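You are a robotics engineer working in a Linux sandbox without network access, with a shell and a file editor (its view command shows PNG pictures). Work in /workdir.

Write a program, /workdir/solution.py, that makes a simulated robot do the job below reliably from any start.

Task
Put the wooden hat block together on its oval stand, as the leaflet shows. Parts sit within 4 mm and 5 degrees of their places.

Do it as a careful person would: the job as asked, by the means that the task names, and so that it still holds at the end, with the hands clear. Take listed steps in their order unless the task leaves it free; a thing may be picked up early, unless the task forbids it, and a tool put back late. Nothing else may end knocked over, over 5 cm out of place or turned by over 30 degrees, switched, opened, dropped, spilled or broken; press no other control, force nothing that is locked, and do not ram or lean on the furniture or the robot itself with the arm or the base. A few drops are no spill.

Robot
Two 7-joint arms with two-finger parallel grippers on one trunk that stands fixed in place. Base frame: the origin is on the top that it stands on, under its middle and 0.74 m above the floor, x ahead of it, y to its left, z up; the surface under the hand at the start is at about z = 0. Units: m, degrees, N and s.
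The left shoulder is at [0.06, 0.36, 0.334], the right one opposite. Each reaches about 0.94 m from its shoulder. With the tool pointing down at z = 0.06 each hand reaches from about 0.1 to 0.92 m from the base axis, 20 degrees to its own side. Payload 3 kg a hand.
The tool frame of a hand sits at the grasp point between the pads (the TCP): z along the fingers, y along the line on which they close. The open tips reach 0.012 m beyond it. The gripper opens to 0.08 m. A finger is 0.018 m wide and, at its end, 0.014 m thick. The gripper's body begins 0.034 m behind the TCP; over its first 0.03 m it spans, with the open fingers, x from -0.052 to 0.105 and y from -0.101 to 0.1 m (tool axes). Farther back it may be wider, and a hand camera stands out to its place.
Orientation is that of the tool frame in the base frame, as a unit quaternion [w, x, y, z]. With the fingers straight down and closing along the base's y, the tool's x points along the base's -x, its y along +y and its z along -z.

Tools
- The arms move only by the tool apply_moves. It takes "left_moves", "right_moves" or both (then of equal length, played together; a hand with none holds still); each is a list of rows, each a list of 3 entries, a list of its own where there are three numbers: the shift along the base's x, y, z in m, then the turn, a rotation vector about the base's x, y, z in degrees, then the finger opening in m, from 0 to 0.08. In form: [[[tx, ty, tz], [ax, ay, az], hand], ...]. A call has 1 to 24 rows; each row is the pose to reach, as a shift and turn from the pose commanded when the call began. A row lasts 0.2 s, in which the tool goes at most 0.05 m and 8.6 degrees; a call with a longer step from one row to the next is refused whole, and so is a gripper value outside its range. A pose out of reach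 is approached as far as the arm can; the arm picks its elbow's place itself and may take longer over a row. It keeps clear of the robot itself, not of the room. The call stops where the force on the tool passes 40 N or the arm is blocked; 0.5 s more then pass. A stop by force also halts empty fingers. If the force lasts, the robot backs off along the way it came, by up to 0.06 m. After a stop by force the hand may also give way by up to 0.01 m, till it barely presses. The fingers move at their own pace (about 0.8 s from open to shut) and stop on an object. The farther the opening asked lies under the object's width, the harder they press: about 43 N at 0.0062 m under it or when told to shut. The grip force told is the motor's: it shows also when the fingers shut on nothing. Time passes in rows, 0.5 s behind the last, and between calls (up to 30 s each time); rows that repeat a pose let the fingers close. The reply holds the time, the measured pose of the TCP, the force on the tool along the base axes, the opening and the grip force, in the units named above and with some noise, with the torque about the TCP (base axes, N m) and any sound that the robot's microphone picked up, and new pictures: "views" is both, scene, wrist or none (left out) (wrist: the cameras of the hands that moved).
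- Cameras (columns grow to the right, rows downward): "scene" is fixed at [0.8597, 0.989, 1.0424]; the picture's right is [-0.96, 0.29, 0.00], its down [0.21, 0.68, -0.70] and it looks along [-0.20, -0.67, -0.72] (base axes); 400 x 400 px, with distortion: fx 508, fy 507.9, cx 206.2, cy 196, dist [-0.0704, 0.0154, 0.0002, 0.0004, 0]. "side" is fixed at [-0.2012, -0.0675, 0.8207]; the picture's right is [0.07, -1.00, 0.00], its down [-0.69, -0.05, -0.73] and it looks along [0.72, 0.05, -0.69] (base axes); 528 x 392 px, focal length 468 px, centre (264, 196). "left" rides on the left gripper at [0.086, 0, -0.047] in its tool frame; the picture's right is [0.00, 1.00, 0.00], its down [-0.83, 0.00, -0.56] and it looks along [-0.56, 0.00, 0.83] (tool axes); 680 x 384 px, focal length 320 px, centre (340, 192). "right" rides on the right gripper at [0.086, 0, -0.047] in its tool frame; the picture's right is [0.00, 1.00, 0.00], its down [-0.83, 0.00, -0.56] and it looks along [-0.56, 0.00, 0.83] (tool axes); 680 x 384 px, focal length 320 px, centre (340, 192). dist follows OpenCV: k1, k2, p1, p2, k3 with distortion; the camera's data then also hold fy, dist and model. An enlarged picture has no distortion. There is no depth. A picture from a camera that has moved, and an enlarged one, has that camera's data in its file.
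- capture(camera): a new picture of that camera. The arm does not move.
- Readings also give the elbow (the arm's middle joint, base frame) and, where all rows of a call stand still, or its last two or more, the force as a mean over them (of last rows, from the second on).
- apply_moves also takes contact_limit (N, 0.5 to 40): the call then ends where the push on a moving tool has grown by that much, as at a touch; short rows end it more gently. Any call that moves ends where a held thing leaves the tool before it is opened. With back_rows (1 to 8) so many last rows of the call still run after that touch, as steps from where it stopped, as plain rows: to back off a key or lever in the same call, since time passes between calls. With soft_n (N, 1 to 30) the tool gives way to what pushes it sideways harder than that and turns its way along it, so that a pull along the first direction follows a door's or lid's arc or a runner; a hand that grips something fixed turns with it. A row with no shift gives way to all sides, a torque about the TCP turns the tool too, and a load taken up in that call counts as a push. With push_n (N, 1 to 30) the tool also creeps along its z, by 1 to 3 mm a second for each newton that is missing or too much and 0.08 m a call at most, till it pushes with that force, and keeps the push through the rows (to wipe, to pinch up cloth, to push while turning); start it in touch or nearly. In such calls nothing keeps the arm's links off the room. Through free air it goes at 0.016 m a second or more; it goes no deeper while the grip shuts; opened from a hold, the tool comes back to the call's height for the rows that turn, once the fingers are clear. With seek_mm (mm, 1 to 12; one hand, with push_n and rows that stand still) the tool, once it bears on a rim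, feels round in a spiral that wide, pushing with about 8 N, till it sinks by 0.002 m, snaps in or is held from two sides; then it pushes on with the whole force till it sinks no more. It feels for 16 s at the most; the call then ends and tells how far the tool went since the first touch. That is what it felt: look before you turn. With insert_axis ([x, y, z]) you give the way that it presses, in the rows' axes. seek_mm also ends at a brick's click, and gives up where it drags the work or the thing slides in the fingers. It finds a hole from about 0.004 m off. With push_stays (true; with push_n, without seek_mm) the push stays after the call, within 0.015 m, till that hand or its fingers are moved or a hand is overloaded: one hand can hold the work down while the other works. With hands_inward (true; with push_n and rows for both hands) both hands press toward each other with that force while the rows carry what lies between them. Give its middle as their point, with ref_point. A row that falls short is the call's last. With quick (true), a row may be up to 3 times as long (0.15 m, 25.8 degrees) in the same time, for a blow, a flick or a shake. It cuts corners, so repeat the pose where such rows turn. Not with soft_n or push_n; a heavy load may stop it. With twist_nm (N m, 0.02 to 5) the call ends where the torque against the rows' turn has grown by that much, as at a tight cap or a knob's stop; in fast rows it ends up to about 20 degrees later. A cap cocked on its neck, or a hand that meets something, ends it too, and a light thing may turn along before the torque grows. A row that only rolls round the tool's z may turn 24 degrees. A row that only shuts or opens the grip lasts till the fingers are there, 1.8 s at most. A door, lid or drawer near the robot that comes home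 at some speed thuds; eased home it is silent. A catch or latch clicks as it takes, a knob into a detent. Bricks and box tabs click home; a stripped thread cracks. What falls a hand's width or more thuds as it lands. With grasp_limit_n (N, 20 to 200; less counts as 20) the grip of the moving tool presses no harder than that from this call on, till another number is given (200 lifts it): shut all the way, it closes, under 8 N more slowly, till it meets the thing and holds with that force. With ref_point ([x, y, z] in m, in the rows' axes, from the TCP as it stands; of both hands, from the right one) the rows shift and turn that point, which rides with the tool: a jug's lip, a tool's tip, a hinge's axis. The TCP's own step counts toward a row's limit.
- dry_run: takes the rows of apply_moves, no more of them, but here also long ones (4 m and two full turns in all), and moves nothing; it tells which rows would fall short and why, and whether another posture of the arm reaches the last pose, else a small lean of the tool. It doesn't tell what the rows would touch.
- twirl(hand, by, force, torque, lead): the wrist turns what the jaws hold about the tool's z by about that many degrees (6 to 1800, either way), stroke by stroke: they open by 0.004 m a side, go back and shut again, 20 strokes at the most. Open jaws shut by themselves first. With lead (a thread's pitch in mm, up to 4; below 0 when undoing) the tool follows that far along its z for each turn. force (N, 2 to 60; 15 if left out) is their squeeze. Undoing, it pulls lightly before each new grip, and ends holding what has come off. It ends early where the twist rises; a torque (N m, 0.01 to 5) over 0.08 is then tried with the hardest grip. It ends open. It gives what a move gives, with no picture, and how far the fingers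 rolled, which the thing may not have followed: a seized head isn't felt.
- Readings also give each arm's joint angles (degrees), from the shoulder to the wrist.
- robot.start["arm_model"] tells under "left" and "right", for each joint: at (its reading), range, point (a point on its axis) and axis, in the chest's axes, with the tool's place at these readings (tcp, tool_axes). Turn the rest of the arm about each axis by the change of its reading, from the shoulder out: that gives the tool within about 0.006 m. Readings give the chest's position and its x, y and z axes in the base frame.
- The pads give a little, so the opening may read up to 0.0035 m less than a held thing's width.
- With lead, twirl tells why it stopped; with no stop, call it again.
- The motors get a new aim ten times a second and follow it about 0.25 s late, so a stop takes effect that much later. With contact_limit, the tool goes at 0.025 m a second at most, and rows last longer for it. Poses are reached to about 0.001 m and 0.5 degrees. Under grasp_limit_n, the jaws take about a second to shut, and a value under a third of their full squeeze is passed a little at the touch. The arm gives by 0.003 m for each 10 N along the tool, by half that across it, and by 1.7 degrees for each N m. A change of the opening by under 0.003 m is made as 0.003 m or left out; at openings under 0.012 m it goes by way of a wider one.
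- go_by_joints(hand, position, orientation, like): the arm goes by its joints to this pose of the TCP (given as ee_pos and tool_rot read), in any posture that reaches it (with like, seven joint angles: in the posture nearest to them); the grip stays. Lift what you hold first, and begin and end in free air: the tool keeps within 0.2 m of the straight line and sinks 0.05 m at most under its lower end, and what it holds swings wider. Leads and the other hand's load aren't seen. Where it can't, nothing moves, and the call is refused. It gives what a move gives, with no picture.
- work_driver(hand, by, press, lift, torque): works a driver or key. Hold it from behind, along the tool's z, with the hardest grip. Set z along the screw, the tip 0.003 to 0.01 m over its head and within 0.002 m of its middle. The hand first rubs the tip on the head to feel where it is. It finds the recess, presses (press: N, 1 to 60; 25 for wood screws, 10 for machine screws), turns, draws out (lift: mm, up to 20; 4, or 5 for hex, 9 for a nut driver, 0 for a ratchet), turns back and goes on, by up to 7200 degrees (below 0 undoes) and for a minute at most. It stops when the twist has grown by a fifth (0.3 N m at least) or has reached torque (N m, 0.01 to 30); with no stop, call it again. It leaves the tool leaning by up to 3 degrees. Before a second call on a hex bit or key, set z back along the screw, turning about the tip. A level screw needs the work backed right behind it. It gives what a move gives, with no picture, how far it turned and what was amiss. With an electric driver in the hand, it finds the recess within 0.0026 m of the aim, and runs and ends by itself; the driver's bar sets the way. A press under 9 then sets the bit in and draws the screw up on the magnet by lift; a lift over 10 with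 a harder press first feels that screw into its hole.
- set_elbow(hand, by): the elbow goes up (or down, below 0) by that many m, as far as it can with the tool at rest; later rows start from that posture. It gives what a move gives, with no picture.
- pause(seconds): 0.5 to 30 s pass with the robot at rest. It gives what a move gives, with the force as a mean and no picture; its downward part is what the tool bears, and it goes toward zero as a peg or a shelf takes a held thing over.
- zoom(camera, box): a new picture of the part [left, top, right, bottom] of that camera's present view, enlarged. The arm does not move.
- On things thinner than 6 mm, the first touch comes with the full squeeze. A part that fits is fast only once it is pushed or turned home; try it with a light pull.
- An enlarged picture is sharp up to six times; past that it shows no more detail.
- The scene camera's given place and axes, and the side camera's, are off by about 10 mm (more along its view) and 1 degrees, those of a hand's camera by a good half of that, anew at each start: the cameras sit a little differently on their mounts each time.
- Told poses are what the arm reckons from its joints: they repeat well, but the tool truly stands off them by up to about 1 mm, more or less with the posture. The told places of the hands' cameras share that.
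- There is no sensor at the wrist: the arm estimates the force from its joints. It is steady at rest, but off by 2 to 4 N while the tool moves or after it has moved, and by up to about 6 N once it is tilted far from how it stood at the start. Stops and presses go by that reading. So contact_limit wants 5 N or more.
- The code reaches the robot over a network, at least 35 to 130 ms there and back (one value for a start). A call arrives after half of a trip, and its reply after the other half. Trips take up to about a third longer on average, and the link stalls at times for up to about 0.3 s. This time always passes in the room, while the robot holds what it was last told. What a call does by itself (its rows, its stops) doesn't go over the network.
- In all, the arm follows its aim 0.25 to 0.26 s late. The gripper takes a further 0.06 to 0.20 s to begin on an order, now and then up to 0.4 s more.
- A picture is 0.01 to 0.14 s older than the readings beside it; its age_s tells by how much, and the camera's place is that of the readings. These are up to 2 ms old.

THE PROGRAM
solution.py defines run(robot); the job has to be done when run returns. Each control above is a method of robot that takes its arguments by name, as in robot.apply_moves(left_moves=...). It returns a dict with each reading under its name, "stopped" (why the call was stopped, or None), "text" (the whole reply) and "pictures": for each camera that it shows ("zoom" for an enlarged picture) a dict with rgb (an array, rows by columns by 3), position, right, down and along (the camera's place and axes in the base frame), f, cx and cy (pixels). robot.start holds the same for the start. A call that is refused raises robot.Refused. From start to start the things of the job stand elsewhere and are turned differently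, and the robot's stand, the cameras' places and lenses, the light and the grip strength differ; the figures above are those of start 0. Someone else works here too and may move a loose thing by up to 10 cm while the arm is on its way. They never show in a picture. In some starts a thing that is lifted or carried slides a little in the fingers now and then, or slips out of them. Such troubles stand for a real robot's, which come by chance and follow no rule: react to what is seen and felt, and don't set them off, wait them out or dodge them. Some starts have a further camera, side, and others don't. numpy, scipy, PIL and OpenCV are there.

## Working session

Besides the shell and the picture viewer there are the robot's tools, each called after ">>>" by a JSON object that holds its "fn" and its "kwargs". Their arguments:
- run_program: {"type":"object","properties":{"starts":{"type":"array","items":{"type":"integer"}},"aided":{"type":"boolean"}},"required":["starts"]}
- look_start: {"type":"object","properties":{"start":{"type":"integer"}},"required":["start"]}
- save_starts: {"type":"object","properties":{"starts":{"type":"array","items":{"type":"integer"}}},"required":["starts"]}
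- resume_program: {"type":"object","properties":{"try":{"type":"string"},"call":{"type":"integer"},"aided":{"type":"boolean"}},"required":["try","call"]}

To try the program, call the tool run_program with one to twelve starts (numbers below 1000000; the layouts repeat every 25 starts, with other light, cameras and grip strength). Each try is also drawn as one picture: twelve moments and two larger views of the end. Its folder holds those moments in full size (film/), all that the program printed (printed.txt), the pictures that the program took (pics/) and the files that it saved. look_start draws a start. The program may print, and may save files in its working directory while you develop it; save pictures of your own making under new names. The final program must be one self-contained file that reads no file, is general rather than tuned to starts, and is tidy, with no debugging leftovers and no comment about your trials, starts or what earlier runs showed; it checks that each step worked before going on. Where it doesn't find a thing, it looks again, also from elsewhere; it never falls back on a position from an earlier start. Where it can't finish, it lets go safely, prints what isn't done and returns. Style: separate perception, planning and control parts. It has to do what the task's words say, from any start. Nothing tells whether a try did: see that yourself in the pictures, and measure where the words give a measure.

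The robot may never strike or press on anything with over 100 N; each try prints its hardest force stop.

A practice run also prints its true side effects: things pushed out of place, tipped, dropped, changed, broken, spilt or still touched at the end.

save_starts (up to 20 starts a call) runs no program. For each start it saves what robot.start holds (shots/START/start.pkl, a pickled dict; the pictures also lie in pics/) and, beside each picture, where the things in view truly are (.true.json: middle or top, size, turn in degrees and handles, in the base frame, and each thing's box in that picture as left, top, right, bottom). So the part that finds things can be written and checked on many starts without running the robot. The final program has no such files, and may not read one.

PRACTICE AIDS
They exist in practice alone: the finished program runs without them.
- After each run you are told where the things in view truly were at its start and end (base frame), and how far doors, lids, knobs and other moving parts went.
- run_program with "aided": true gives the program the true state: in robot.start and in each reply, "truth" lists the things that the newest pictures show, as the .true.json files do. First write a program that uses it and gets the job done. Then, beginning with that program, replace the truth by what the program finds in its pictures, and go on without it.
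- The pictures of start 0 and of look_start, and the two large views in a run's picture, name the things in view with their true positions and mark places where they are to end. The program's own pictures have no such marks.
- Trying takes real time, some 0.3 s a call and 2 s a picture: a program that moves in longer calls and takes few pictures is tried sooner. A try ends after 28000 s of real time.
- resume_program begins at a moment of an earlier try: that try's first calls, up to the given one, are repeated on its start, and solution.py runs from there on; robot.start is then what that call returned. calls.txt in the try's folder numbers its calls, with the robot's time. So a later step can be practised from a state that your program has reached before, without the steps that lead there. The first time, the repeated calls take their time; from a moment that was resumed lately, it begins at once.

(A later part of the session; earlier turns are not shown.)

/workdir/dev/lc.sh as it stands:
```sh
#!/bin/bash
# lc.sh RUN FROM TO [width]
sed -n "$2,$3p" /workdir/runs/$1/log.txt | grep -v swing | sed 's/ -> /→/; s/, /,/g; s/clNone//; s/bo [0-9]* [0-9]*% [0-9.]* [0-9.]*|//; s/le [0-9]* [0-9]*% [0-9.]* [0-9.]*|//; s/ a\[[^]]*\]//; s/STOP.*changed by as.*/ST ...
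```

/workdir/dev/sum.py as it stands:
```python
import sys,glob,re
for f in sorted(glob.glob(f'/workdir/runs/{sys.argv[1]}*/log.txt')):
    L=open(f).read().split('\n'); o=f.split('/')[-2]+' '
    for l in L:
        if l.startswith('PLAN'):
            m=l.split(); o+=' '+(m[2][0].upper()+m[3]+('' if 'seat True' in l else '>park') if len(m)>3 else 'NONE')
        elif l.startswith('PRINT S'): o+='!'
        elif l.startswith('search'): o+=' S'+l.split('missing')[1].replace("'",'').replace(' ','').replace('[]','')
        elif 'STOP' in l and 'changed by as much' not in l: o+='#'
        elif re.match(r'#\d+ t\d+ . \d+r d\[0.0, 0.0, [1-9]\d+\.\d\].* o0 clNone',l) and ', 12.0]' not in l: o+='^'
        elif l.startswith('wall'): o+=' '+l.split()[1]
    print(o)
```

>>> {"fn": "run_program", "kwargs": {"starts": [91,92,109,110,112,116,120,94]}}

```text
start 91: the program ran to its end; ended at 489 s after 292 calls; force stops 0; side effects: none; picture: runs/054_start91/film.png
truly, at the start (base frame, m): oval block stand middle [0.533, 0.076, 0.03], turned 91.0 degrees; brim half middle [0.536, -0.132, 0.026], turned -89.0 degrees; brim half middle [0.538, -0.258, 0.026], turned -89.0 degrees; long crown piece middle [0.351, 0.337, 0.061], turned -177.0 degrees; long crown piece middle [0.515, 0.351, 0.063], turned 89.0 degrees; short crown piece middle [0.587, 0.313, 0.063], turned 172.0 degrees; short crown piece middle [0.672, 0.367, 0.063], turned -119.0 degrees; key piece middle [0.561, 0.588, 0.025], turned 178.0 degrees; hat board middle [0.533, 0.076, 0.006], turned 91.0 degrees; leaflet middle [0.207, -0.024, 0.133], turned 83.0 degrees
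truly, at the end (base frame, m): oval block stand middle [0.533, 0.076, 0.03], turned 91.0 degrees; brim half middle [0.533, 0.143, 0.042], turned 91.0 degrees; brim half middle [0.535, 0.009, 0.042], turned -89.0 degrees; long crown piece middle [0.483, 0.075, 0.079], turned 91.0 degrees; long crown piece middle [0.585, 0.076, 0.079], turned -89.0 degrees; short crown piece middle [0.532, 0.14, 0.079], turned 91.0 degrees; short crown piece middle [0.535, 0.012, 0.079], turned -89.0 degrees; key piece middle [0.534, 0.077, 0.089], turned 91.0 degrees; yellow scrap tray middle [0.48, -0.655, 0.013], turned 90.0 degrees
Setback: the brim half slipped out of the fingers
Setback: the long crown piece slid in the fingers
The hat block is put together.

start 92: the program ran to its end; ended at 412 s after 245 calls; force stops 0; side effects: none; picture: runs/054_start92/film.png
truly, at the start (base frame, m): oval block stand middle [0.536, -0.034, 0.03], turned -5.0 degrees; brim half middle [0.496, -0.241, 0.026], turned -94.0 degrees; brim half middle [0.487, -0.366, 0.026], turned -94.0 degrees; long crown piece middle [0.327, 0.119, 0.052], turned -108.0 degrees; long crown piece middle [0.514, 0.243, 0.063], turned 84.0 degrees; short crown piece middle [0.648, 0.156, 0.063], turned -118.0 degrees; short crown piece middle [0.619, 0.236, 0.063], turned 83.0 degrees; key piece middle [0.638, 0.35, 0.073], turned 69.0 degrees; hat board middle [0.51, -0.032, 0.006], turned 86.0 degrees
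truly, at the end (base frame, m): oval block stand middle [0.536, -0.034, 0.03], turned -5.0 degrees; brim half middle [0.603, -0.04, 0.042], turned -5.0 degrees; brim half middle [0.469, -0.028, 0.042], turned 175.0 degrees; long crown piece middle [0.533, -0.085, 0.079], turned 175.0 degrees; long crown piece middle [0.54, 0.017, 0.079], turned -5.0 degrees; short crown piece middle [0.473, -0.029, 0.079], turned 175.0 degrees; short crown piece middle [0.6, -0.04, 0.079], turned -5.0 degrees; key piece middle [0.536, -0.035, 0.089], turned -5.0 degrees
Setback: the brim half is no longer where it was
The hat block is put together.

start 109: the program ran to its end; ended at 451 s after 273 calls; force stops 0; side effects: none; picture: runs/054_start109/film.png
truly, at the start (base frame, m): oval block stand middle [0.515, 0.08, 0.03], turned 87.0 degrees; brim half middle [0.506, -0.128, 0.026], turned -93.0 degrees; brim half middle [0.454, -0.339, 0.025], turned 134.0 degrees; long crown piece middle [0.401, 0.352, 0.063], turned -123.0 degrees; long crown piece middle [0.512, 0.355, 0.063], turned 85.0 degrees; short crown piece middle [0.662, 0.273, 0.063], turned 66.0 degrees; short crown piece middle [0.617, 0.351, 0.063], turned 84.0 degrees; key piece middle [0.574, 0.573, 0.025], turned 166.0 degrees; hat board middle [0.515, 0.08, 0.006], turned 87.0 degrees
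truly, at the end (base frame, m): oval block stand middle [0.515, 0.08, 0.03], turned 87.0 degrees; brim half middle [0.512, 0.013, 0.042], turned -93.0 degrees; brim half middle [0.518, 0.147, 0.042], turned 88.0 degrees; long crown piece middle [0.566, 0.078, 0.079], turned -93.0 degrees; long crown piece middle [0.464, 0.082, 0.079], turned 87.0 degrees; short crown piece middle [0.518, 0.144, 0.079], turned 87.0 degrees; short crown piece middle [0.511, 0.016, 0.079], turned -93.0 degrees; key piece middle [0.515, 0.079, 0.089], turned 87.0 degrees; yellow scrap tray middle [0.48, -0.655, 0.013], turned 90.0 degrees
Setback: the long crown piece slid in the fingers
Setback: the key piece slipped out of the fingers
Setback: the key piece slipped out of the fingers
The hat block is put together.

start 110: the program ran to its end; ended at 368 s after 224 calls; force stops 0; side effects: none; picture: runs/054_start110/film.png
truly, at the start (base frame, m): oval block stand middle [0.513, -0.028, 0.03], turned 86.0 degrees; brim half middle [0.5, -0.236, 0.026], turned -94.0 degrees; brim half middle [0.414, -0.419, 0.026], turned 98.0 degrees; long crown piece middle [0.433, 0.29, 0.063], turned -85.0 degrees; long crown piece middle [0.516, 0.247, 0.063], turned 84.0 degrees; short crown piece middle [0.61, 0.156, 0.063], turned 90.0 degrees; short crown piece middle [0.621, 0.241, 0.063], turned 83.0 degrees; key piece middle [0.603, 0.357, 0.073], turned -76.0 degrees; hat board middle [0.513, -0.028, 0.006], turned 86.0 degrees
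truly, at the end (base frame, m): oval block stand middle [0.514, -0.028, 0.03], turned 86.0 degrees; brim half middle [0.51, -0.095, 0.042], turned -94.0 degrees; brim half middle [0.518, 0.039, 0.042], turned 87.0 degrees; long crown piece middle [0.565, -0.031, 0.079], turned -93.0 degrees; long crown piece middle [0.464, -0.025, 0.079], turned 87.0 degrees; short crown piece middle [0.51, -0.092, 0.079], turned -94.0 degrees; short crown piece middle [0.519, 0.035, 0.079], turned 87.0 degrees; key piece middle [0.514, -0.028, 0.089], turned -94.0 degrees
The hat block is put together.

start 112: the program ran to its end; ended at 380 s after 232 calls; force stops 0; side effects: none; picture: runs/054_start112/film.png
truly, at the start (base frame, m): oval block stand middle [0.524, 0.081, 0.03], turned 89.0 degrees; brim half middle [0.521, -0.128, 0.026], turned -91.0 degrees; brim half middle [0.564, -0.331, 0.026], turned -78.0 degrees; long crown piece middle [0.357, 0.396, 0.061], turned -133.0 degrees; long crown piece middle [0.485, 0.392, 0.063], turned -90.0 degrees; short crown piece middle [0.65, 0.281, 0.063], turned 168.0 degrees; short crown piece middle [0.618, 0.355, 0.063], turned 86.0 degrees; key piece middle [0.649, 0.484, 0.073], turned 140.0 degrees; hat board middle [0.524, 0.081, 0.006], turned 89.0 degrees; leaflet middle [0.21, 0.027, 0.133], turned 83.0 degrees
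truly, at the end (base frame, m): oval block stand middle [0.524, 0.081, 0.03], turned 89.0 degrees; brim half middle [0.524, 0.014, 0.042], turned -91.0 degrees; brim half middle [0.526, 0.148, 0.042], turned 89.0 degrees; long crown piece middle [0.474, 0.081, 0.079], turned 89.0 degrees; long crown piece middle [0.576, 0.079, 0.079], turned -91.0 degrees; short crown piece middle [0.526, 0.145, 0.079], turned 89.0 degrees; short crown piece middle [0.523, 0.017, 0.079], turned -91.0 degrees; key piece middle [0.524, 0.081, 0.089], turned 88.0 degrees; yellow scrap tray middle [0.48, -0.655, 0.013], turned 90.0 degrees
The hat block is put together.

start 116: the program ran to its end; ended at 428 s after 262 calls; force stops 0; side effects: none; picture: runs/054_start116/film.png
truly, at the start (base frame, m): oval block stand middle [0.533, 0.076, 0.03], turned 91.0 degrees; brim half middle [0.536, -0.133, 0.026], turned -89.0 degrees; brim half middle [0.538, -0.259, 0.026], turned -89.0 degrees; long crown piece middle [0.351, 0.337, 0.061], turned -177.0 degrees; long crown piece middle [0.515, 0.351, 0.063], turned 89.0 degrees; short crown piece middle [0.587, 0.313, 0.063], turned 172.0 degrees; short crown piece middle [0.672, 0.367, 0.063], turned -119.0 degrees; key piece middle [0.561, 0.588, 0.025], turned 178.0 degrees; hat board middle [0.533, 0.076, 0.006], turned 91.0 degrees; leaflet middle [0.207, -0.024, 0.133], turned 83.0 degrees
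truly, at the end (base frame, m): oval block stand middle [0.533, 0.076, 0.03], turned 91.0 degrees; brim half middle [0.534, 0.009, 0.042], turned -89.0 degrees; brim half middle [0.533, 0.143, 0.042], turned 91.0 degrees; long crown piece middle [0.483, 0.076, 0.079], turned 91.0 degrees; long crown piece middle [0.584, 0.076, 0.079], turned -89.0 degrees; short crown piece middle [0.533, 0.14, 0.079], turned 91.0 degrees; short crown piece middle [0.534, 0.012, 0.079], turned -89.0 degrees; key piece middle [0.534, 0.076, 0.089], turned 91.0 degrees; yellow scrap tray middle [0.48, -0.655, 0.013], turned 90.0 degrees
The hat block is put together.

start 120: the program ran to its end; ended at 520 s after 302 calls; force stops 0; side effects: none; picture: runs/054_start120/film.png
truly, at the start (base frame, m): oval block stand middle [0.545, -0.024, 0.03], turned 89.0 degrees; brim half middle [0.543, -0.233, 0.026], turned -91.0 degrees; brim half middle [0.507, -0.405, 0.026], turned 77.0 degrees; long crown piece middle [0.413, 0.292, 0.063], turned 75.0 degrees; long crown piece middle [0.533, 0.251, 0.063], turned 87.0 degrees; short crown piece middle [0.632, 0.165, 0.063], turned 93.0 degrees; short crown piece middle [0.638, 0.25, 0.063], turned 86.0 degrees; key piece middle [0.656, 0.335, 0.073], turned 74.0 degrees; hat board middle [0.545, -0.024, 0.006], turned 89.0 degrees
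truly, at the end (base frame, m): oval block stand middle [0.545, -0.024, 0.03], turned 89.0 degrees; brim half middle [0.545, -0.091, 0.042], turned -90.0 degrees; brim half middle [0.546, 0.043, 0.042], turned 90.0 degrees; long crown piece middle [0.494, -0.024, 0.079], turned 90.0 degrees; long crown piece middle [0.596, -0.025, 0.079], turned -91.0 degrees; short crown piece middle [0.546, 0.04, 0.079], turned 90.0 degrees; short crown piece middle [0.545, -0.088, 0.079], turned -90.0 degrees; key piece middle [0.545, -0.024, 0.089], turned 89.0 degrees
Setback: the long crown piece slid in the fingers
Setback: the long crown piece slipped out of the fingers
Setback: the short crown piece slipped out of the fingers
Setback: the short crown piece slid in the fingers
Setback: the short crown piece slid in the fingers
The hat block is put together.

start 94: the program ran to its end; ended at 424 s after 261 calls; force stops 0; side effects: none; picture: runs/054_start94/film.png
truly, at the start (base frame, m): oval block stand middle [0.532, 0.07, 0.03], turned 91.0 degrees; brim half middle [0.535, -0.139, 0.026], turned -89.0 degrees; brim half middle [0.536, -0.265, 0.026], turned -89.0 degrees; long crown piece middle [0.393, 0.331, 0.063], turned 42.0 degrees; long crown piece middle [0.514, 0.345, 0.063], turned 89.0 degrees; short crown piece middle [0.648, 0.274, 0.063], turned -61.0 degrees; short crown piece middle [0.646, 0.357, 0.063], turned -101.0 degrees; key piece middle [0.586, 0.56, 0.025], turned -35.0 degrees; hat board middle [0.532, 0.07, 0.006], turned 91.0 degrees; leaflet middle [0.167, 0.002, 0.133], turned 89.0 degrees
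truly, at the end (base frame, m): oval block stand middle [0.533, 0.07, 0.03], turned 91.0 degrees; brim half middle [0.534, 0.003, 0.042], turned -89.0 degrees; brim half middle [0.532, 0.137, 0.042], turned 91.0 degrees; long crown piece middle [0.483, 0.069, 0.079], turned 91.0 degrees; long crown piece middle [0.584, 0.07, 0.079], turned -90.0 degrees; short crown piece middle [0.534, 0.006, 0.079], turned -89.0 degrees; short crown piece middle [0.533, 0.133, 0.079], turned 90.0 degrees; key piece middle [0.534, 0.07, 0.089], turned -90.0 degrees; yellow scrap tray middle [0.48, -0.655, 0.013], turned 90.0 degrees
The hat block is put together.
```

```bash
cd /workdir/dev; python sum.py 054; for r in 91 109 120; do for n in $(grep -n "slid in" ../runs/054_start$r/log.txt | cut -d: -f1); do echo "-- $r"; ./lc.sh 054_start$r $((n-2)) $((n+9)) 140 | sed 's/ F\[[^]]*\]//; s/track \([0-9]v\).*\(\*[a-z]* [^|]*\)|.*/track \1 \2/'; done; done
```

```text
054_start109  S Lbr Lbr Rlo!^# Llo Lsh Lsh Lke>park^#! S Lke>park^#! S Lke 670s
054_start110  S Lbr Rbr# Llo Rlo# Lsh Lsh Lke 604s
054_start112  S Lbr Rbr# Llo Llo Lsh Lsh Lke 595s
054_start116  S Lbr Rbr# Rlo# Llo Lsh Lsh Lke>park^ Lke 639s
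054_start120  S Rbr# Rbr# Rlo# Llo!#! S Rlo# Lke>park Lsh#! S Lsh! Lsh!^ Lke 794s
054_start91  S Lbr#! S Rbr# Lbr Rlo# Llo!^^ Lsh Lsh Lke>park Lke 755s
054_start92  S Lbr! S Lbr Rbr# Rlo# Llo Rsh# Lsh Lke 661s
054_start94  S Lbr Rbr Rlo# Llo Lsh Lsh Lke>park^ Lke 649s
-- 91
#144 l 15r d[147.3,85.2,-0.4] o0 →[574.0,57.8,150.4] w49.3  
  track 1v *lo 140 99% 3.8 0.9
PRINT Setback: the long crown piece slid in the fingers
#146 l 1r d[0.0,0.0,20.0] o0 →[574.2,57.6,170.4] w49.3  
WITHDRAWN
#147 l 6r d[0.0,30.0,-15.6] o0 →[574.4,87.4,154.9] w49.3  
  track 2v *lo 206 92% 0.3 0.2
#151 l 2r d[-0.3,-6.6,-9.9] o0 cl12.0→[574.0,80.3,145.0] w49.3  
  track 2v *lo 202 93% 0.2 0.1
#154 l 1r d[0.0,0.4,-0.2] o0 cl12.0→[574.0,80.6,144.7] w49.3  
#155 l 2r d[0.0,0.2,-37.4] o0 cl9.0→[573.5,81.2,113.3] w47.9 STOP
-- 109
#85 r 14r d[0.0,-120.0,51.7] o0 →[402.0,231.3,150.2] w49.0  
  track 1v *lo 144 99% 5.0 1.8
PRINT Setback: the long crown piece slid in the fingers
#87 r 1r d[0.0,0.0,20.0] o0 →[402.0,232.3,170.4] w49.0  
WITHDRAWN
#88 r 13r d[150.0,-165.0,-15.1] o0 →[552.4,67.1,155.3] w49.0  
  track 2v *lo 234 89% 1.1 0.4
#92 r 2r d[3.0,5.5,-10.7] o0 cl12.0→[554.8,72.4,144.7] w49.0  
  track 2v *lo 233 89% 0.4 0.1
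#95 r 1r d[0.4,0.2,0.2] o0 cl12.0→[555.4,72.9,144.6] w49.0  
#96 r 2r d[-0.2,-0.3,-37.2] o0 cl9.0→[555.3,72.4,107.0] w49.0  
-- 120
#113 l 15r d[-135.7,-180.3,-0.4] o0 →[365.5,39.8,108.4] w43.0  
  track 1v *lo 121 96% 27.7 2.5
PRINT Setback: the long crown piece slid in the fingers
#115 l 1r d[0.0,0.0,20.0] o0 →[364.6,39.9,127.4] w0.0 STOP stopped in row 1 (left hand): the held thing left the tool; the 
PRINT Setback: the long crown piece slipped out of the fingers
WITHDRAWN
-- 120
#216 l 10r d[-104.7,-29.8,74.8] o0 →[480.8,105.6,226.7] w51.3  
  track 1v *sh 130 95% 10.7 4.9
PRINT Setback: the short crown piece slid in the fingers
WITHDRAWN
#218 l 7r d[60.0,-75.0,8.1] o0 →[541.4,30.3,235.1] w51.3  
  track 2v st 163 92% 0.2 0.0|br 286 89% 0.3 0.1|br 139 85% 0.2 0.0|lo 191 78% 0.1 0.1|lo 176 96% 0.2 0.0|sh 133 74% 0.2 0.1|*sh 179 88% 0.5
#222 l 2r d[3.2,-1.9,-13.9] o0 cl12.0→[544.9,28.9,220.6] w51.3  
  track 2v st 160 92% 0.1 0.1|br 282 88% 0.1 0.0|br 145 86% 0.0 0.0|lo 172 87% 0.1 0.0|lo 186 95% 0.1 0.0|sh 128 68% 0.1 0.1|*sh 173 85% 0.2
#225 l 1r d[-0.6,0.1,0.4] o0 cl12.0→[543.9,28.2,221.3] w51.3  
#226 l 4r d[0.5,0.8,-108.8] o0 cl9.0→[544.8,29.6,112.8] w51.3  
#227 l 1r d[-0.3,8.4,-0.8] o0 cl9.0→[544.0,38.0,111.7] w51.3  
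-- 120
#246 l 15r d[-105.3,-112.7,14.5] o0 →[386.1,59.4,119.2] w52.9  
  track 1v *sh 102 86% 7.4 1.7
PRINT Setback: the short crown piece slid in the fingers
#248 l 1r d[0.0,0.0,20.0] o0 →[385.8,59.8,139.2] w52.9  
WITHDRAWN
#249 l 15r d[45.0,-150.0,92.2] o0 →[430.8,-90.1,231.3] w51.7  
  track 1v *sh 111 80% 5.0 3.8
#251 l 6r d[120.0,14.9,0.1] o0 →[550.6,-75.1,231.9] w51.7  
  track 2v *sh 163 85% 1.6 1.1
#255 l 2r d[-5.4,-1.8,-12.7] o0 cl12.0→[545.1,-77.6,218.6] w51.7  
  track 2v *sh 169 79% 0.5 0.4
```

>>> {"fn": "run_program", "kwargs": {"starts": [100,101,102,103,104,105,106,107]}}

```text
start 100: the program ran to its end; ended at 494 s after 294 calls; force stops 0; side effects: none; picture: runs/055_start100/film.png
truly, at the start (base frame, m): oval block stand middle [0.523, -0.05, 0.03], turned 93.0 degrees; brim half middle [0.534, -0.258, 0.026], turned -87.0 degrees; brim half middle [0.579, -0.423, 0.026], turned -84.0 degrees; long crown piece middle [0.376, 0.165, 0.063], turned 18.0 degrees; long crown piece middle [0.517, 0.262, 0.063], turned 98.0 degrees; short crown piece middle [0.658, 0.154, 0.063], turned 157.0 degrees; short crown piece middle [0.599, 0.229, 0.063], turned 90.0 degrees; key piece middle [0.654, 0.437, 0.025], turned -38.0 degrees; hat board middle [0.523, -0.05, 0.006], turned 93.0 degrees; leaflet middle [0.162, -0.005, 0.133], turned 90.0 degrees
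truly, at the end (base frame, m): oval block stand middle [0.523, -0.05, 0.03], turned 93.0 degrees; brim half middle [0.527, -0.117, 0.042], turned -87.0 degrees; brim half middle [0.52, 0.017, 0.042], turned 93.0 degrees; long crown piece middle [0.574, -0.047, 0.079], turned -87.0 degrees; long crown piece middle [0.473, -0.053, 0.079], turned 93.0 degrees; short crown piece middle [0.528, -0.113, 0.079], turned -87.0 degrees; short crown piece middle [0.52, 0.014, 0.079], turned 93.0 degrees; key piece middle [0.524, -0.05, 0.089], turned -87.0 degrees
Setback: the brim half slipped out of the fingers
Setback: the key piece slipped out of the fingers
The hat block is put together.

start 101: the program ran to its end; ended at 958 s after 437 calls; force stops 0; side effects: none; picture: runs/055_start101/film.png
truly, at the start (base frame, m): oval block stand middle [0.553, -0.012, 0.03], turned 4.0 degrees; brim half middle [0.584, -0.243, 0.026], turned -89.0 degrees; brim half middle [0.463, -0.424, 0.026], turned 74.0 degrees; long crown piece middle [0.319, 0.225, 0.025], turned 91.0 degrees; long crown piece middle [0.511, 0.26, 0.063], turned 89.0 degrees; short crown piece middle [0.611, 0.176, 0.063], turned 95.0 degrees; short crown piece middle [0.673, 0.254, 0.063], turned -62.0 degrees; key piece middle [0.588, 0.351, 0.073], turned -179.0 degrees; hat board middle [0.528, -0.015, 0.006], turned 91.0 degrees; leaflet middle [0.18, 0.066, 0.133], turned 90.0 degrees
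truly, at the end (base frame, m): oval block stand middle [0.554, -0.012, 0.03], turned 4.0 degrees; brim half middle [0.487, -0.018, 0.042], turned -176.0 degrees; brim half middle [0.62, -0.007, 0.042], turned 5.0 degrees; long crown piece middle [0.558, -0.063, 0.079], turned -175.0 degrees; long crown piece middle [0.549, 0.038, 0.079], turned 4.0 degrees; short crown piece middle [0.617, -0.008, 0.079], turned 4.0 degrees; short crown piece middle [0.49, -0.018, 0.079], turned -175.0 degrees; key piece middle [0.554, -0.013, 0.089], turned -176.0 degrees
The hat block is put together.

start 102: the program ran to its end; ended at 376 s after 226 calls; force stops 0; side effects: none; picture: runs/055_start102/film.png
truly, at the start (base frame, m): oval block stand middle [0.525, 0.03, 0.03], turned 90.0 degrees; brim half middle [0.525, -0.179, 0.026], turned -90.0 degrees; brim half middle [0.572, -0.394, 0.025], turned 111.0 degrees; long crown piece middle [0.394, 0.27, 0.063], turned -115.0 degrees; long crown piece middle [0.51, 0.305, 0.063], turned 88.0 degrees; short crown piece middle [0.674, 0.218, 0.063], turned 156.0 degrees; short crown piece middle [0.615, 0.305, 0.063], turned 87.0 degrees; key piece middle [0.662, 0.407, 0.073], turned -81.0 degrees; hat board middle [0.525, 0.03, 0.006], turned 90.0 degrees; leaflet middle [0.175, -0.002, 0.133], turned 87.0 degrees
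truly, at the end (base frame, m): oval block stand middle [0.525, 0.03, 0.03], turned 90.0 degrees; brim half middle [0.525, -0.037, 0.042], turned -90.0 degrees; brim half middle [0.526, 0.097, 0.042], turned 90.0 degrees; long crown piece middle [0.576, 0.03, 0.079], turned -90.0 degrees; long crown piece middle [0.475, 0.029, 0.079], turned 90.0 degrees; short crown piece middle [0.526, -0.034, 0.079], turned -90.0 degrees; short crown piece middle [0.525, 0.093, 0.079], turned 90.0 degrees; key piece middle [0.525, 0.029, 0.089], turned -90.0 degrees
The hat block is put together.

start 103: the program ran to its end; ended at 424 s after 245 calls; force stops 0; side effects: none; picture: runs/055_start103/film.png
truly, at the start (base frame, m): oval block stand middle [0.516, -0.01, 0.03], turned 88.0 degrees; brim half middle [0.508, -0.218, 0.026], turned -92.0 degrees; brim half middle [0.454, -0.389, 0.026], turned -100.0 degrees; long crown piece middle [0.328, 0.109, 0.056], turned 81.0 degrees; long crown piece middle [0.457, 0.283, 0.063], turned 178.0 degrees; short crown piece middle [0.63, 0.176, 0.063], turned -28.0 degrees; short crown piece middle [0.653, 0.278, 0.063], turned 113.0 degrees; key piece middle [0.669, 0.415, 0.07], turned 118.0 degrees; hat board middle [0.516, -0.01, 0.006], turned 88.0 degrees; leaflet middle [0.163, -0.005, 0.133], turned 91.0 degrees
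truly, at the end (base frame, m): oval block stand middle [0.516, -0.01, 0.03], turned 88.0 degrees; brim half middle [0.514, -0.076, 0.042], turned -93.0 degrees; brim half middle [0.52, 0.057, 0.042], turned 87.0 degrees; long crown piece middle [0.466, -0.008, 0.079], turned 87.0 degrees; long crown piece middle [0.567, -0.012, 0.079], turned -92.0 degrees; short crown piece middle [0.514, -0.073, 0.079], turned -92.0 degrees; short crown piece middle [0.519, 0.054, 0.079], turned 87.0 degrees; key piece middle [0.517, -0.01, 0.089], turned 88.0 degrees
Setback: the brim half is no longer where it was
The hat block is put together.

start 104: the program ran to its end; ended at 371 s after 226 calls; force stops 0; side effects: none; picture: runs/055_start104/film.png
truly, at the start (base frame, m): oval block stand middle [0.531, -0.034, 0.03], turned 89.0 degrees; brim half middle [0.527, -0.243, 0.026], turned -91.0 degrees; brim half middle [0.554, -0.398, 0.026], turned 87.0 degrees; long crown piece middle [0.386, 0.215, 0.063], turned 71.0 degrees; long crown piece middle [0.521, 0.241, 0.063], turned 87.0 degrees; short crown piece middle [0.651, 0.169, 0.063], turned 93.0 degrees; short crown piece middle [0.686, 0.262, 0.063], turned -75.0 degrees; key piece middle [0.622, 0.362, 0.073], turned 14.0 degrees; hat board middle [0.531, -0.034, 0.006], turned 89.0 degrees; leaflet middle [0.183, -0.022, 0.133], turned 85.0 degrees
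truly, at the end (base frame, m): oval block stand middle [0.531, -0.034, 0.03], turned 89.0 degrees; brim half middle [0.53, -0.101, 0.042], turned -91.0 degrees; brim half middle [0.533, 0.033, 0.042], turned 89.0 degrees; long crown piece middle [0.481, -0.034, 0.079], turned 88.0 degrees; long crown piece middle [0.582, -0.035, 0.079], turned -92.0 degrees; short crown piece middle [0.533, 0.029, 0.079], turned 88.0 degrees; short crown piece middle [0.53, -0.098, 0.079], turned -91.0 degrees; key piece middle [0.531, -0.035, 0.089], turned 88.0 degrees
The hat block is put together.

start 105: the program ran to its end; ended at 396 s after 234 calls; force stops 0; side effects: none; picture: runs/055_start105/film.png
truly, at the start (base frame, m): oval block stand middle [0.53, -0.022, 0.03], turned 87.0 degrees; brim half middle [0.521, -0.231, 0.026], turned -93.0 degrees; brim half middle [0.536, -0.408, 0.026], turned -94.0 degrees; long crown piece middle [0.391, 0.217, 0.063], turned -42.0 degrees; long crown piece middle [0.527, 0.253, 0.063], turned 85.0 degrees; short crown piece middle [0.623, 0.164, 0.063], turned 91.0 degrees; short crown piece middle [0.632, 0.249, 0.063], turned 84.0 degrees; key piece middle [0.682, 0.341, 0.073], turned -28.0 degrees; hat board middle [0.53, -0.022, 0.006], turned 87.0 degrees; leaflet middle [0.189, -0.005, 0.133], turned 87.0 degrees
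truly, at the end (base frame, m): oval block stand middle [0.53, -0.022, 0.03], turned 87.0 degrees; brim half middle [0.527, -0.089, 0.042], turned -93.0 degrees; brim half middle [0.533, 0.045, 0.042], turned 88.0 degrees; long crown piece middle [0.581, -0.024, 0.079], turned -92.0 degrees; long crown piece middle [0.48, -0.02, 0.079], turned 87.0 degrees; short crown piece middle [0.528, -0.087, 0.079], turned -93.0 degrees; short crown piece middle [0.534, 0.041, 0.079], turned 88.0 degrees; key piece middle [0.53, -0.023, 0.089], turned -92.0 degrees
The hat block is put together.

start 106: the program ran to its end; ended at 515 s after 313 calls; force stops 0; side effects: none; picture: runs/055_start106/film.png
truly, at the start (base frame, m): oval block stand middle [0.48, 0.038, 0.03], turned 91.0 degrees; brim half middle [0.483, -0.171, 0.026], turned -89.0 degrees; brim half middle [0.484, -0.297, 0.026], turned -89.0 degrees; long crown piece middle [0.312, 0.258, 0.062], turned -150.0 degrees; long crown piece middle [0.462, 0.313, 0.063], turned 89.0 degrees; short crown piece middle [0.629, 0.222, 0.063], turned -169.0 degrees; short crown piece middle [0.567, 0.314, 0.063], turned 88.0 degrees; key piece middle [0.561, 0.399, 0.073], turned -179.0 degrees; hat board middle [0.48, 0.038, 0.006], turned 91.0 degrees; leaflet middle [0.176, -0.045, 0.133], turned 89.0 degrees
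truly, at the end (base frame, m): oval block stand middle [0.481, 0.038, 0.03], turned 91.0 degrees; brim half middle [0.482, -0.029, 0.042], turned -89.0 degrees; brim half middle [0.48, 0.105, 0.042], turned 91.0 degrees; long crown piece middle [0.532, 0.038, 0.079], turned -89.0 degrees; long crown piece middle [0.43, 0.038, 0.079], turned 91.0 degrees; short crown piece middle [0.48, 0.102, 0.079], turned 91.0 degrees; short crown piece middle [0.482, -0.025, 0.079], turned -89.0 degrees; key piece middle [0.481, 0.038, 0.089], turned -89.0 degrees
Setback: the long crown piece slid in the fingers
Setback: the long crown piece slipped out of the fingers
Setback: the key piece slipped out of the fingers
The hat block is put together.

start 107: the program ran to its end; ended at 394 s after 232 calls; force stops 0; side effects: none; picture: runs/055_start107/film.png
truly, at the start (base frame, m): oval block stand middle [0.531, 0.085, 0.03], turned 90.0 degrees; brim half middle [0.529, -0.124, 0.026], turned -90.0 degrees; brim half middle [0.595, -0.327, 0.026], turned 91.0 degrees; long crown piece middle [0.388, 0.349, 0.063], turned 60.0 degrees; long crown piece middle [0.518, 0.36, 0.063], turned 88.0 degrees; short crown piece middle [0.618, 0.274, 0.063], turned 94.0 degrees; short crown piece middle [0.623, 0.359, 0.063], turned 87.0 degrees; key piece middle [0.678, 0.474, 0.073], turned -136.0 degrees; hat board middle [0.531, 0.085, 0.006], turned 90.0 degrees; leaflet middle [0.215, -0.018, 0.133], turned 86.0 degrees
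truly, at the end (base frame, m): oval block stand middle [0.531, 0.085, 0.03], turned 89.0 degrees; brim half middle [0.531, 0.018, 0.042], turned -91.0 degrees; brim half middle [0.532, 0.152, 0.042], turned 89.0 degrees; long crown piece middle [0.481, 0.085, 0.079], turned 90.0 degrees; long crown piece middle [0.583, 0.084, 0.079], turned -90.0 degrees; short crown piece middle [0.531, 0.022, 0.079], turned -90.0 degrees; short crown piece middle [0.533, 0.149, 0.079], turned 90.0 degrees; key piece middle [0.533, 0.085, 0.089], turned -90.0 degrees; yellow scrap tray middle [0.48, -0.655, 0.013], turned 90.0 degrees
The hat block is put together.
```

```bash
cd /workdir/dev; python sum.py 055; ls ../runs/055_start101; rm -f ../runs/04[0-5]*/rec.pkl
```

```text
055_start100  S Rbr# Rbr#! S Rbr# Rlo# Rlo# Lsh Lsh Lke>park Lke#! S Lke 687s
055_start101  S Rbr# Rbr# Llo NONE S NONE S NONE S NONE# S NONE S NONE S NONE S NONE S NONE S NONE^ S Llo Lsh Lsh Lke 1148s
055_start102  S Lbr Rbr# Rlo Llo Lsh Lsh Lke 555s
055_start103  S Lbr Rbr! S Rbr# Rlo# Rlo# Lsh Lsh Lke 613s
055_start104  S Rbr# Rbr# Rlo# Llo Lsh Lsh Lke 547s
055_start105  S Rbr# Rbr# Rlo# Rlo# Lsh Lsh Lke 582s
055_start106  S Lbr Rbr# Rlo!^#!# S Rlo#^# Llo Lsh Lke>park#! S Lke>park Lsh Lke 709s
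055_start107  S Lbr Rbr Rlo# Llo Lsh Lsh Lke 565s
calls.txt
film
film.png
log.txt
pics
printed.txt
rec.pkl
solution.py
```

>>> {"fn": "run_program", "kwargs": {"starts": [108,111,113,114,115,121,122,123]}}

```text
start 108: the program ran to its end; ended at 975 s after 466 calls; force stops 0; side effects: none; picture: runs/056_start108/film.png
truly, at the start (base frame, m): oval block stand middle [0.512, 0.073, 0.03], turned 89.0 degrees; brim half middle [0.507, -0.135, 0.026], turned -91.0 degrees; brim half middle [0.502, -0.33, 0.026], turned 64.0 degrees; long crown piece middle [0.277, 0.379, 0.025], turned 84.0 degrees; long crown piece middle [0.465, 0.392, 0.063], turned 69.0 degrees; short crown piece middle [0.602, 0.261, 0.063], turned 93.0 degrees; short crown piece middle [0.634, 0.349, 0.063], turned 62.0 degrees; key piece middle [0.591, 0.46, 0.073], turned -103.0 degrees; hat board middle [0.512, 0.073, 0.006], turned 89.0 degrees
truly, at the end (base frame, m): oval block stand middle [0.513, 0.073, 0.03], turned 88.0 degrees; brim half middle [0.511, 0.006, 0.042], turned -92.0 degrees; brim half middle [0.515, 0.14, 0.042], turned 89.0 degrees; long crown piece middle [0.564, 0.071, 0.079], turned -92.0 degrees; long crown piece middle [0.462, 0.074, 0.079], turned 89.0 degrees; short crown piece middle [0.515, 0.137, 0.079], turned 88.0 degrees; short crown piece middle [0.511, 0.009, 0.079], turned -92.0 degrees; key piece middle [0.513, 0.073, 0.089], turned -92.0 degrees; yellow scrap tray middle [0.48, -0.655, 0.013], turned 90.0 degrees
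Setback: the brim half has moved
Setback: the short crown piece slid in the fingers
The hat block is put together.

start 111: the program ran to its end; ended at 396 s after 245 calls; force stops 0; side effects: none; picture: runs/056_start111/film.png
truly, at the start (base frame, m): oval block stand middle [0.522, 0.014, 0.03], turned 89.0 degrees; brim half middle [0.518, -0.195, 0.026], turned -91.0 degrees; brim half middle [0.511, -0.362, 0.026], turned 78.0 degrees; long crown piece middle [0.359, 0.285, 0.062], turned -50.0 degrees; long crown piece middle [0.513, 0.289, 0.063], turned 87.0 degrees; short crown piece middle [0.597, 0.231, 0.063], turned 79.0 degrees; short crown piece middle [0.679, 0.282, 0.063], turned -145.0 degrees; key piece middle [0.644, 0.416, 0.073], turned -156.0 degrees; hat board middle [0.522, 0.014, 0.006], turned 89.0 degrees; leaflet middle [0.23, -0.026, 0.133], turned 91.0 degrees
truly, at the end (base frame, m): oval block stand middle [0.522, 0.014, 0.03], turned 89.0 degrees; brim half middle [0.521, -0.053, 0.042], turned -91.0 degrees; brim half middle [0.524, 0.081, 0.042], turned 89.0 degrees; long crown piece middle [0.573, 0.013, 0.079], turned -91.0 degrees; long crown piece middle [0.472, 0.014, 0.079], turned 89.0 degrees; short crown piece middle [0.524, 0.077, 0.079], turned 88.0 degrees; short crown piece middle [0.521, -0.05, 0.079], turned -91.0 degrees; key piece middle [0.523, 0.014, 0.089], turned -92.0 degrees
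Setback: the short crown piece slid in the fingers
Setback: the short crown piece slipped out of the fingers
The hat block is put together.

start 113: the program ran to its end; ended at 447 s after 270 calls; force stops 0; side effects: none; picture: runs/056_start113/film.png
truly, at the start (base frame, m): oval block stand middle [0.522, -0.115, 0.03], turned 91.0 degrees; brim half middle [0.525, -0.323, 0.026], turned -89.0 degrees; brim half middle [0.519, -0.537, 0.025], turned 36.0 degrees; long crown piece middle [0.377, 0.196, 0.063], turned 117.0 degrees; long crown piece middle [0.503, 0.16, 0.063], turned 89.0 degrees; short crown piece middle [0.659, 0.076, 0.063], turned -81.0 degrees; short crown piece middle [0.608, 0.162, 0.063], turned 88.0 degrees; key piece middle [0.662, 0.253, 0.073], turned 88.0 degrees; hat board middle [0.522, -0.115, 0.006], turned 91.0 degrees
truly, at the end (base frame, m): oval block stand middle [0.522, -0.115, 0.03], turned 91.0 degrees; brim half middle [0.524, -0.182, 0.042], turned -89.0 degrees; brim half middle [0.521, -0.048, 0.042], turned 91.0 degrees; long crown piece middle [0.472, -0.115, 0.079], turned 91.0 degrees; long crown piece middle [0.573, -0.114, 0.079], turned -89.0 degrees; short crown piece middle [0.523, -0.179, 0.079], turned -89.0 degrees; short crown piece middle [0.521, -0.051, 0.079], turned 91.0 degrees; key piece middle [0.523, -0.116, 0.089], turned 91.0 degrees
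Setback: the brim half slipped out of the fingers
Setback: the key piece slipped out of the fingers
The hat block is put together.

start 114: the program ran to its end; ended at 415 s after 251 calls; force stops 0; side effects: none; picture: runs/056_start114/film.png
truly, at the start (base frame, m): oval block stand middle [0.523, 0.073, 0.03], turned 91.0 degrees; brim half middle [0.525, -0.135, 0.026], turned -89.0 degrees; brim half middle [0.524, -0.332, 0.026], turned -73.0 degrees; long crown piece middle [0.375, 0.351, 0.063], turned -9.0 degrees; long crown piece middle [0.506, 0.348, 0.063], turned 89.0 degrees; short crown piece middle [0.607, 0.264, 0.063], turned 95.0 degrees; short crown piece middle [0.658, 0.37, 0.063], turned 2.0 degrees; key piece middle [0.61, 0.464, 0.073], turned -107.0 degrees; hat board middle [0.523, 0.073, 0.006], turned 91.0 degrees
truly, at the end (base frame, m): oval block stand middle [0.523, 0.073, 0.03], turned 91.0 degrees; brim half middle [0.524, 0.007, 0.042], turned -90.0 degrees; brim half middle [0.523, 0.141, 0.042], turned 91.0 degrees; long crown piece middle [0.575, 0.075, 0.079], turned -89.0 degrees; long crown piece middle [0.473, 0.073, 0.079], turned 91.0 degrees; short crown piece middle [0.523, 0.138, 0.079], turned 91.0 degrees; short crown piece middle [0.526, 0.01, 0.079], turned -89.0 degrees; key piece middle [0.524, 0.074, 0.089], turned -90.0 degrees; yellow scrap tray middle [0.48, -0.655, 0.013], turned 90.0 degrees
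Setback: the key piece isn't in its seat
The hat block is put together.

start 115: the program ran to its end; ended at 563 s after 322 calls; force stops 0; side effects: none; picture: runs/056_start115/film.png
truly, at the start (base frame, m): oval block stand middle [0.439, -0.007, 0.03], turned 133.0 degrees; brim half middle [0.581, -0.159, 0.026], turned -47.0 degrees; brim half middle [0.757, -0.267, 0.026], turned 114.0 degrees; long crown piece middle [0.164, 0.086, 0.063], turned -24.0 degrees; long crown piece middle [0.24, 0.184, 0.063], turned 131.0 degrees; short crown piece middle [0.412, 0.245, 0.063], turned -53.0 degrees; short crown piece middle [0.346, 0.292, 0.063], turned -98.0 degrees; key piece middle [0.267, 0.376, 0.073], turned -25.0 degrees; yellow scrap tray middle [0.944, -0.548, 0.013], turned 135.0 degrees; hat board middle [0.439, -0.007, 0.006], turned 133.0 degrees; black heel tip middle [1.025, -0.409, 0.005], turned 129.0 degrees
truly, at the end (base frame, m): oval block stand middle [0.439, -0.007, 0.03], turned 133.0 degrees; brim half middle [0.484, -0.056, 0.042], turned -47.0 degrees; brim half middle [0.393, 0.042, 0.042], turned 133.0 degrees; long crown piece middle [0.476, 0.028, 0.079], turned -47.0 degrees; long crown piece middle [0.401, -0.041, 0.079], turned 133.0 degrees; short crown piece middle [0.482, -0.053, 0.079], turned -47.0 degrees; short crown piece middle [0.395, 0.04, 0.079], turned 133.0 degrees; key piece middle [0.439, -0.008, 0.089], turned -47.0 degrees; leaflet middle [0.254, -0.298, 0.133], turned 137.0 degrees
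Setback: the brim half slipped out of the fingers
Setback: the short crown piece slipped out of the fingers
NOTE 252 right hand out of reach, approached as far as the arm can: row 4 (row 4: the arm is stretched; short by 0.008 m and 0.0 
The hat block is put together.

start 121: the program ran to its end; ended at 409 s after 262 calls; force stops 0; side effects: none; picture: runs/056_start121/film.png
truly, at the start (base frame, m): oval block stand middle [0.544, -0.088, 0.03], turned 90.0 degrees; brim half middle [0.543, -0.296, 0.026], turned -90.0 degrees; brim half middle [0.543, -0.422, 0.026], turned -90.0 degrees; long crown piece middle [0.408, 0.215, 0.063], turned 120.0 degrees; long crown piece middle [0.529, 0.187, 0.063], turned 88.0 degrees; short crown piece middle [0.654, 0.111, 0.063], turned -173.0 degrees; short crown piece middle [0.632, 0.22, 0.063], turned 30.0 degrees; key piece middle [0.538, 0.391, 0.025], turned -3.0 degrees; hat board middle [0.544, -0.088, 0.006], turned 90.0 degrees
truly, at the end (base frame, m): oval block stand middle [0.544, -0.088, 0.03], turned 90.0 degrees; brim half middle [0.544, -0.154, 0.042], turned -90.0 degrees; brim half middle [0.544, -0.021, 0.042], turned 90.0 degrees; long crown piece middle [0.493, -0.087, 0.079], turned 90.0 degrees; long crown piece middle [0.595, -0.087, 0.079], turned -90.0 degrees; short crown piece middle [0.545, -0.151, 0.079], turned -89.0 degrees; short crown piece middle [0.544, -0.023, 0.079], turned 90.0 degrees; key piece middle [0.544, -0.087, 0.089], turned -90.0 degrees
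The hat block is put together.

start 122: the program ran to its end; ended at 408 s after 251 calls; force stops 0; side effects: none; picture: runs/056_start122/film.png
truly, at the start (base frame, m): oval block stand middle [0.481, 0.071, 0.03], turned 91.0 degrees; brim half middle [0.486, -0.138, 0.026], turned -89.0 degrees; brim half middle [0.489, -0.264, 0.026], turned -89.0 degrees; long crown piece middle [0.327, 0.36, 0.063], turned -48.0 degrees; long crown piece middle [0.46, 0.345, 0.063], turned 89.0 degrees; short crown piece middle [0.54, 0.265, 0.063], turned 92.0 degrees; short crown piece middle [0.631, 0.27, 0.063], turned -68.0 degrees; key piece middle [0.571, 0.45, 0.073], turned -43.0 degrees; hat board middle [0.481, 0.071, 0.006], turned 91.0 degrees; leaflet middle [0.19, 0.031, 0.133], turned 93.0 degrees
truly, at the end (base frame, m): oval block stand middle [0.481, 0.071, 0.03], turned 91.0 degrees; brim half middle [0.483, 0.004, 0.042], turned -89.0 degrees; brim half middle [0.48, 0.138, 0.042], turned 91.0 degrees; long crown piece middle [0.533, 0.072, 0.079], turned -89.0 degrees; long crown piece middle [0.431, 0.069, 0.079], turned 91.0 degrees; short crown piece middle [0.48, 0.134, 0.079], turned 91.0 degrees; short crown piece middle [0.483, 0.006, 0.079], turned -89.0 degrees; key piece middle [0.481, 0.07, 0.089], turned -89.0 degrees; yellow scrap tray middle [0.43, -0.655, 0.013], turned 90.0 degrees
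Setback: the short crown piece slipped out of the fingers
The hat block is put together.

start 123: the program ran to its end; ended at 389 s after 232 calls; force stops 0; side effects: none; picture: runs/056_start123/film.png
truly, at the start (base frame, m): oval block stand middle [0.519, -0.032, 0.03], turned 89.0 degrees; brim half middle [0.516, -0.24, 0.026], turned -91.0 degrees; brim half middle [0.515, -0.366, 0.026], turned -91.0 degrees; long crown piece middle [0.354, 0.28, 0.062], turned -20.0 degrees; long crown piece middle [0.508, 0.244, 0.063], turned 87.0 degrees; short crown piece middle [0.668, 0.188, 0.063], turned -144.0 degrees; short crown piece middle [0.628, 0.272, 0.063], turned -74.0 degrees; key piece middle [0.644, 0.368, 0.073], turned 24.0 degrees; hat board middle [0.519, -0.032, 0.006], turned 89.0 degrees
truly, at the end (base frame, m): oval block stand middle [0.519, -0.032, 0.03], turned 89.0 degrees; brim half middle [0.518, -0.099, 0.042], turned -91.0 degrees; brim half middle [0.521, 0.035, 0.042], turned 89.0 degrees; long crown piece middle [0.57, -0.032, 0.079], turned -91.0 degrees; long crown piece middle [0.469, -0.032, 0.079], turned 89.0 degrees; short crown piece middle [0.519, -0.096, 0.079], turned -91.0 degrees; short crown piece middle [0.521, 0.032, 0.079], turned 89.0 degrees; key piece middle [0.52, -0.031, 0.089], turned 89.0 degrees
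Setback: the short crown piece slid in the fingers
The hat block is put together.
```

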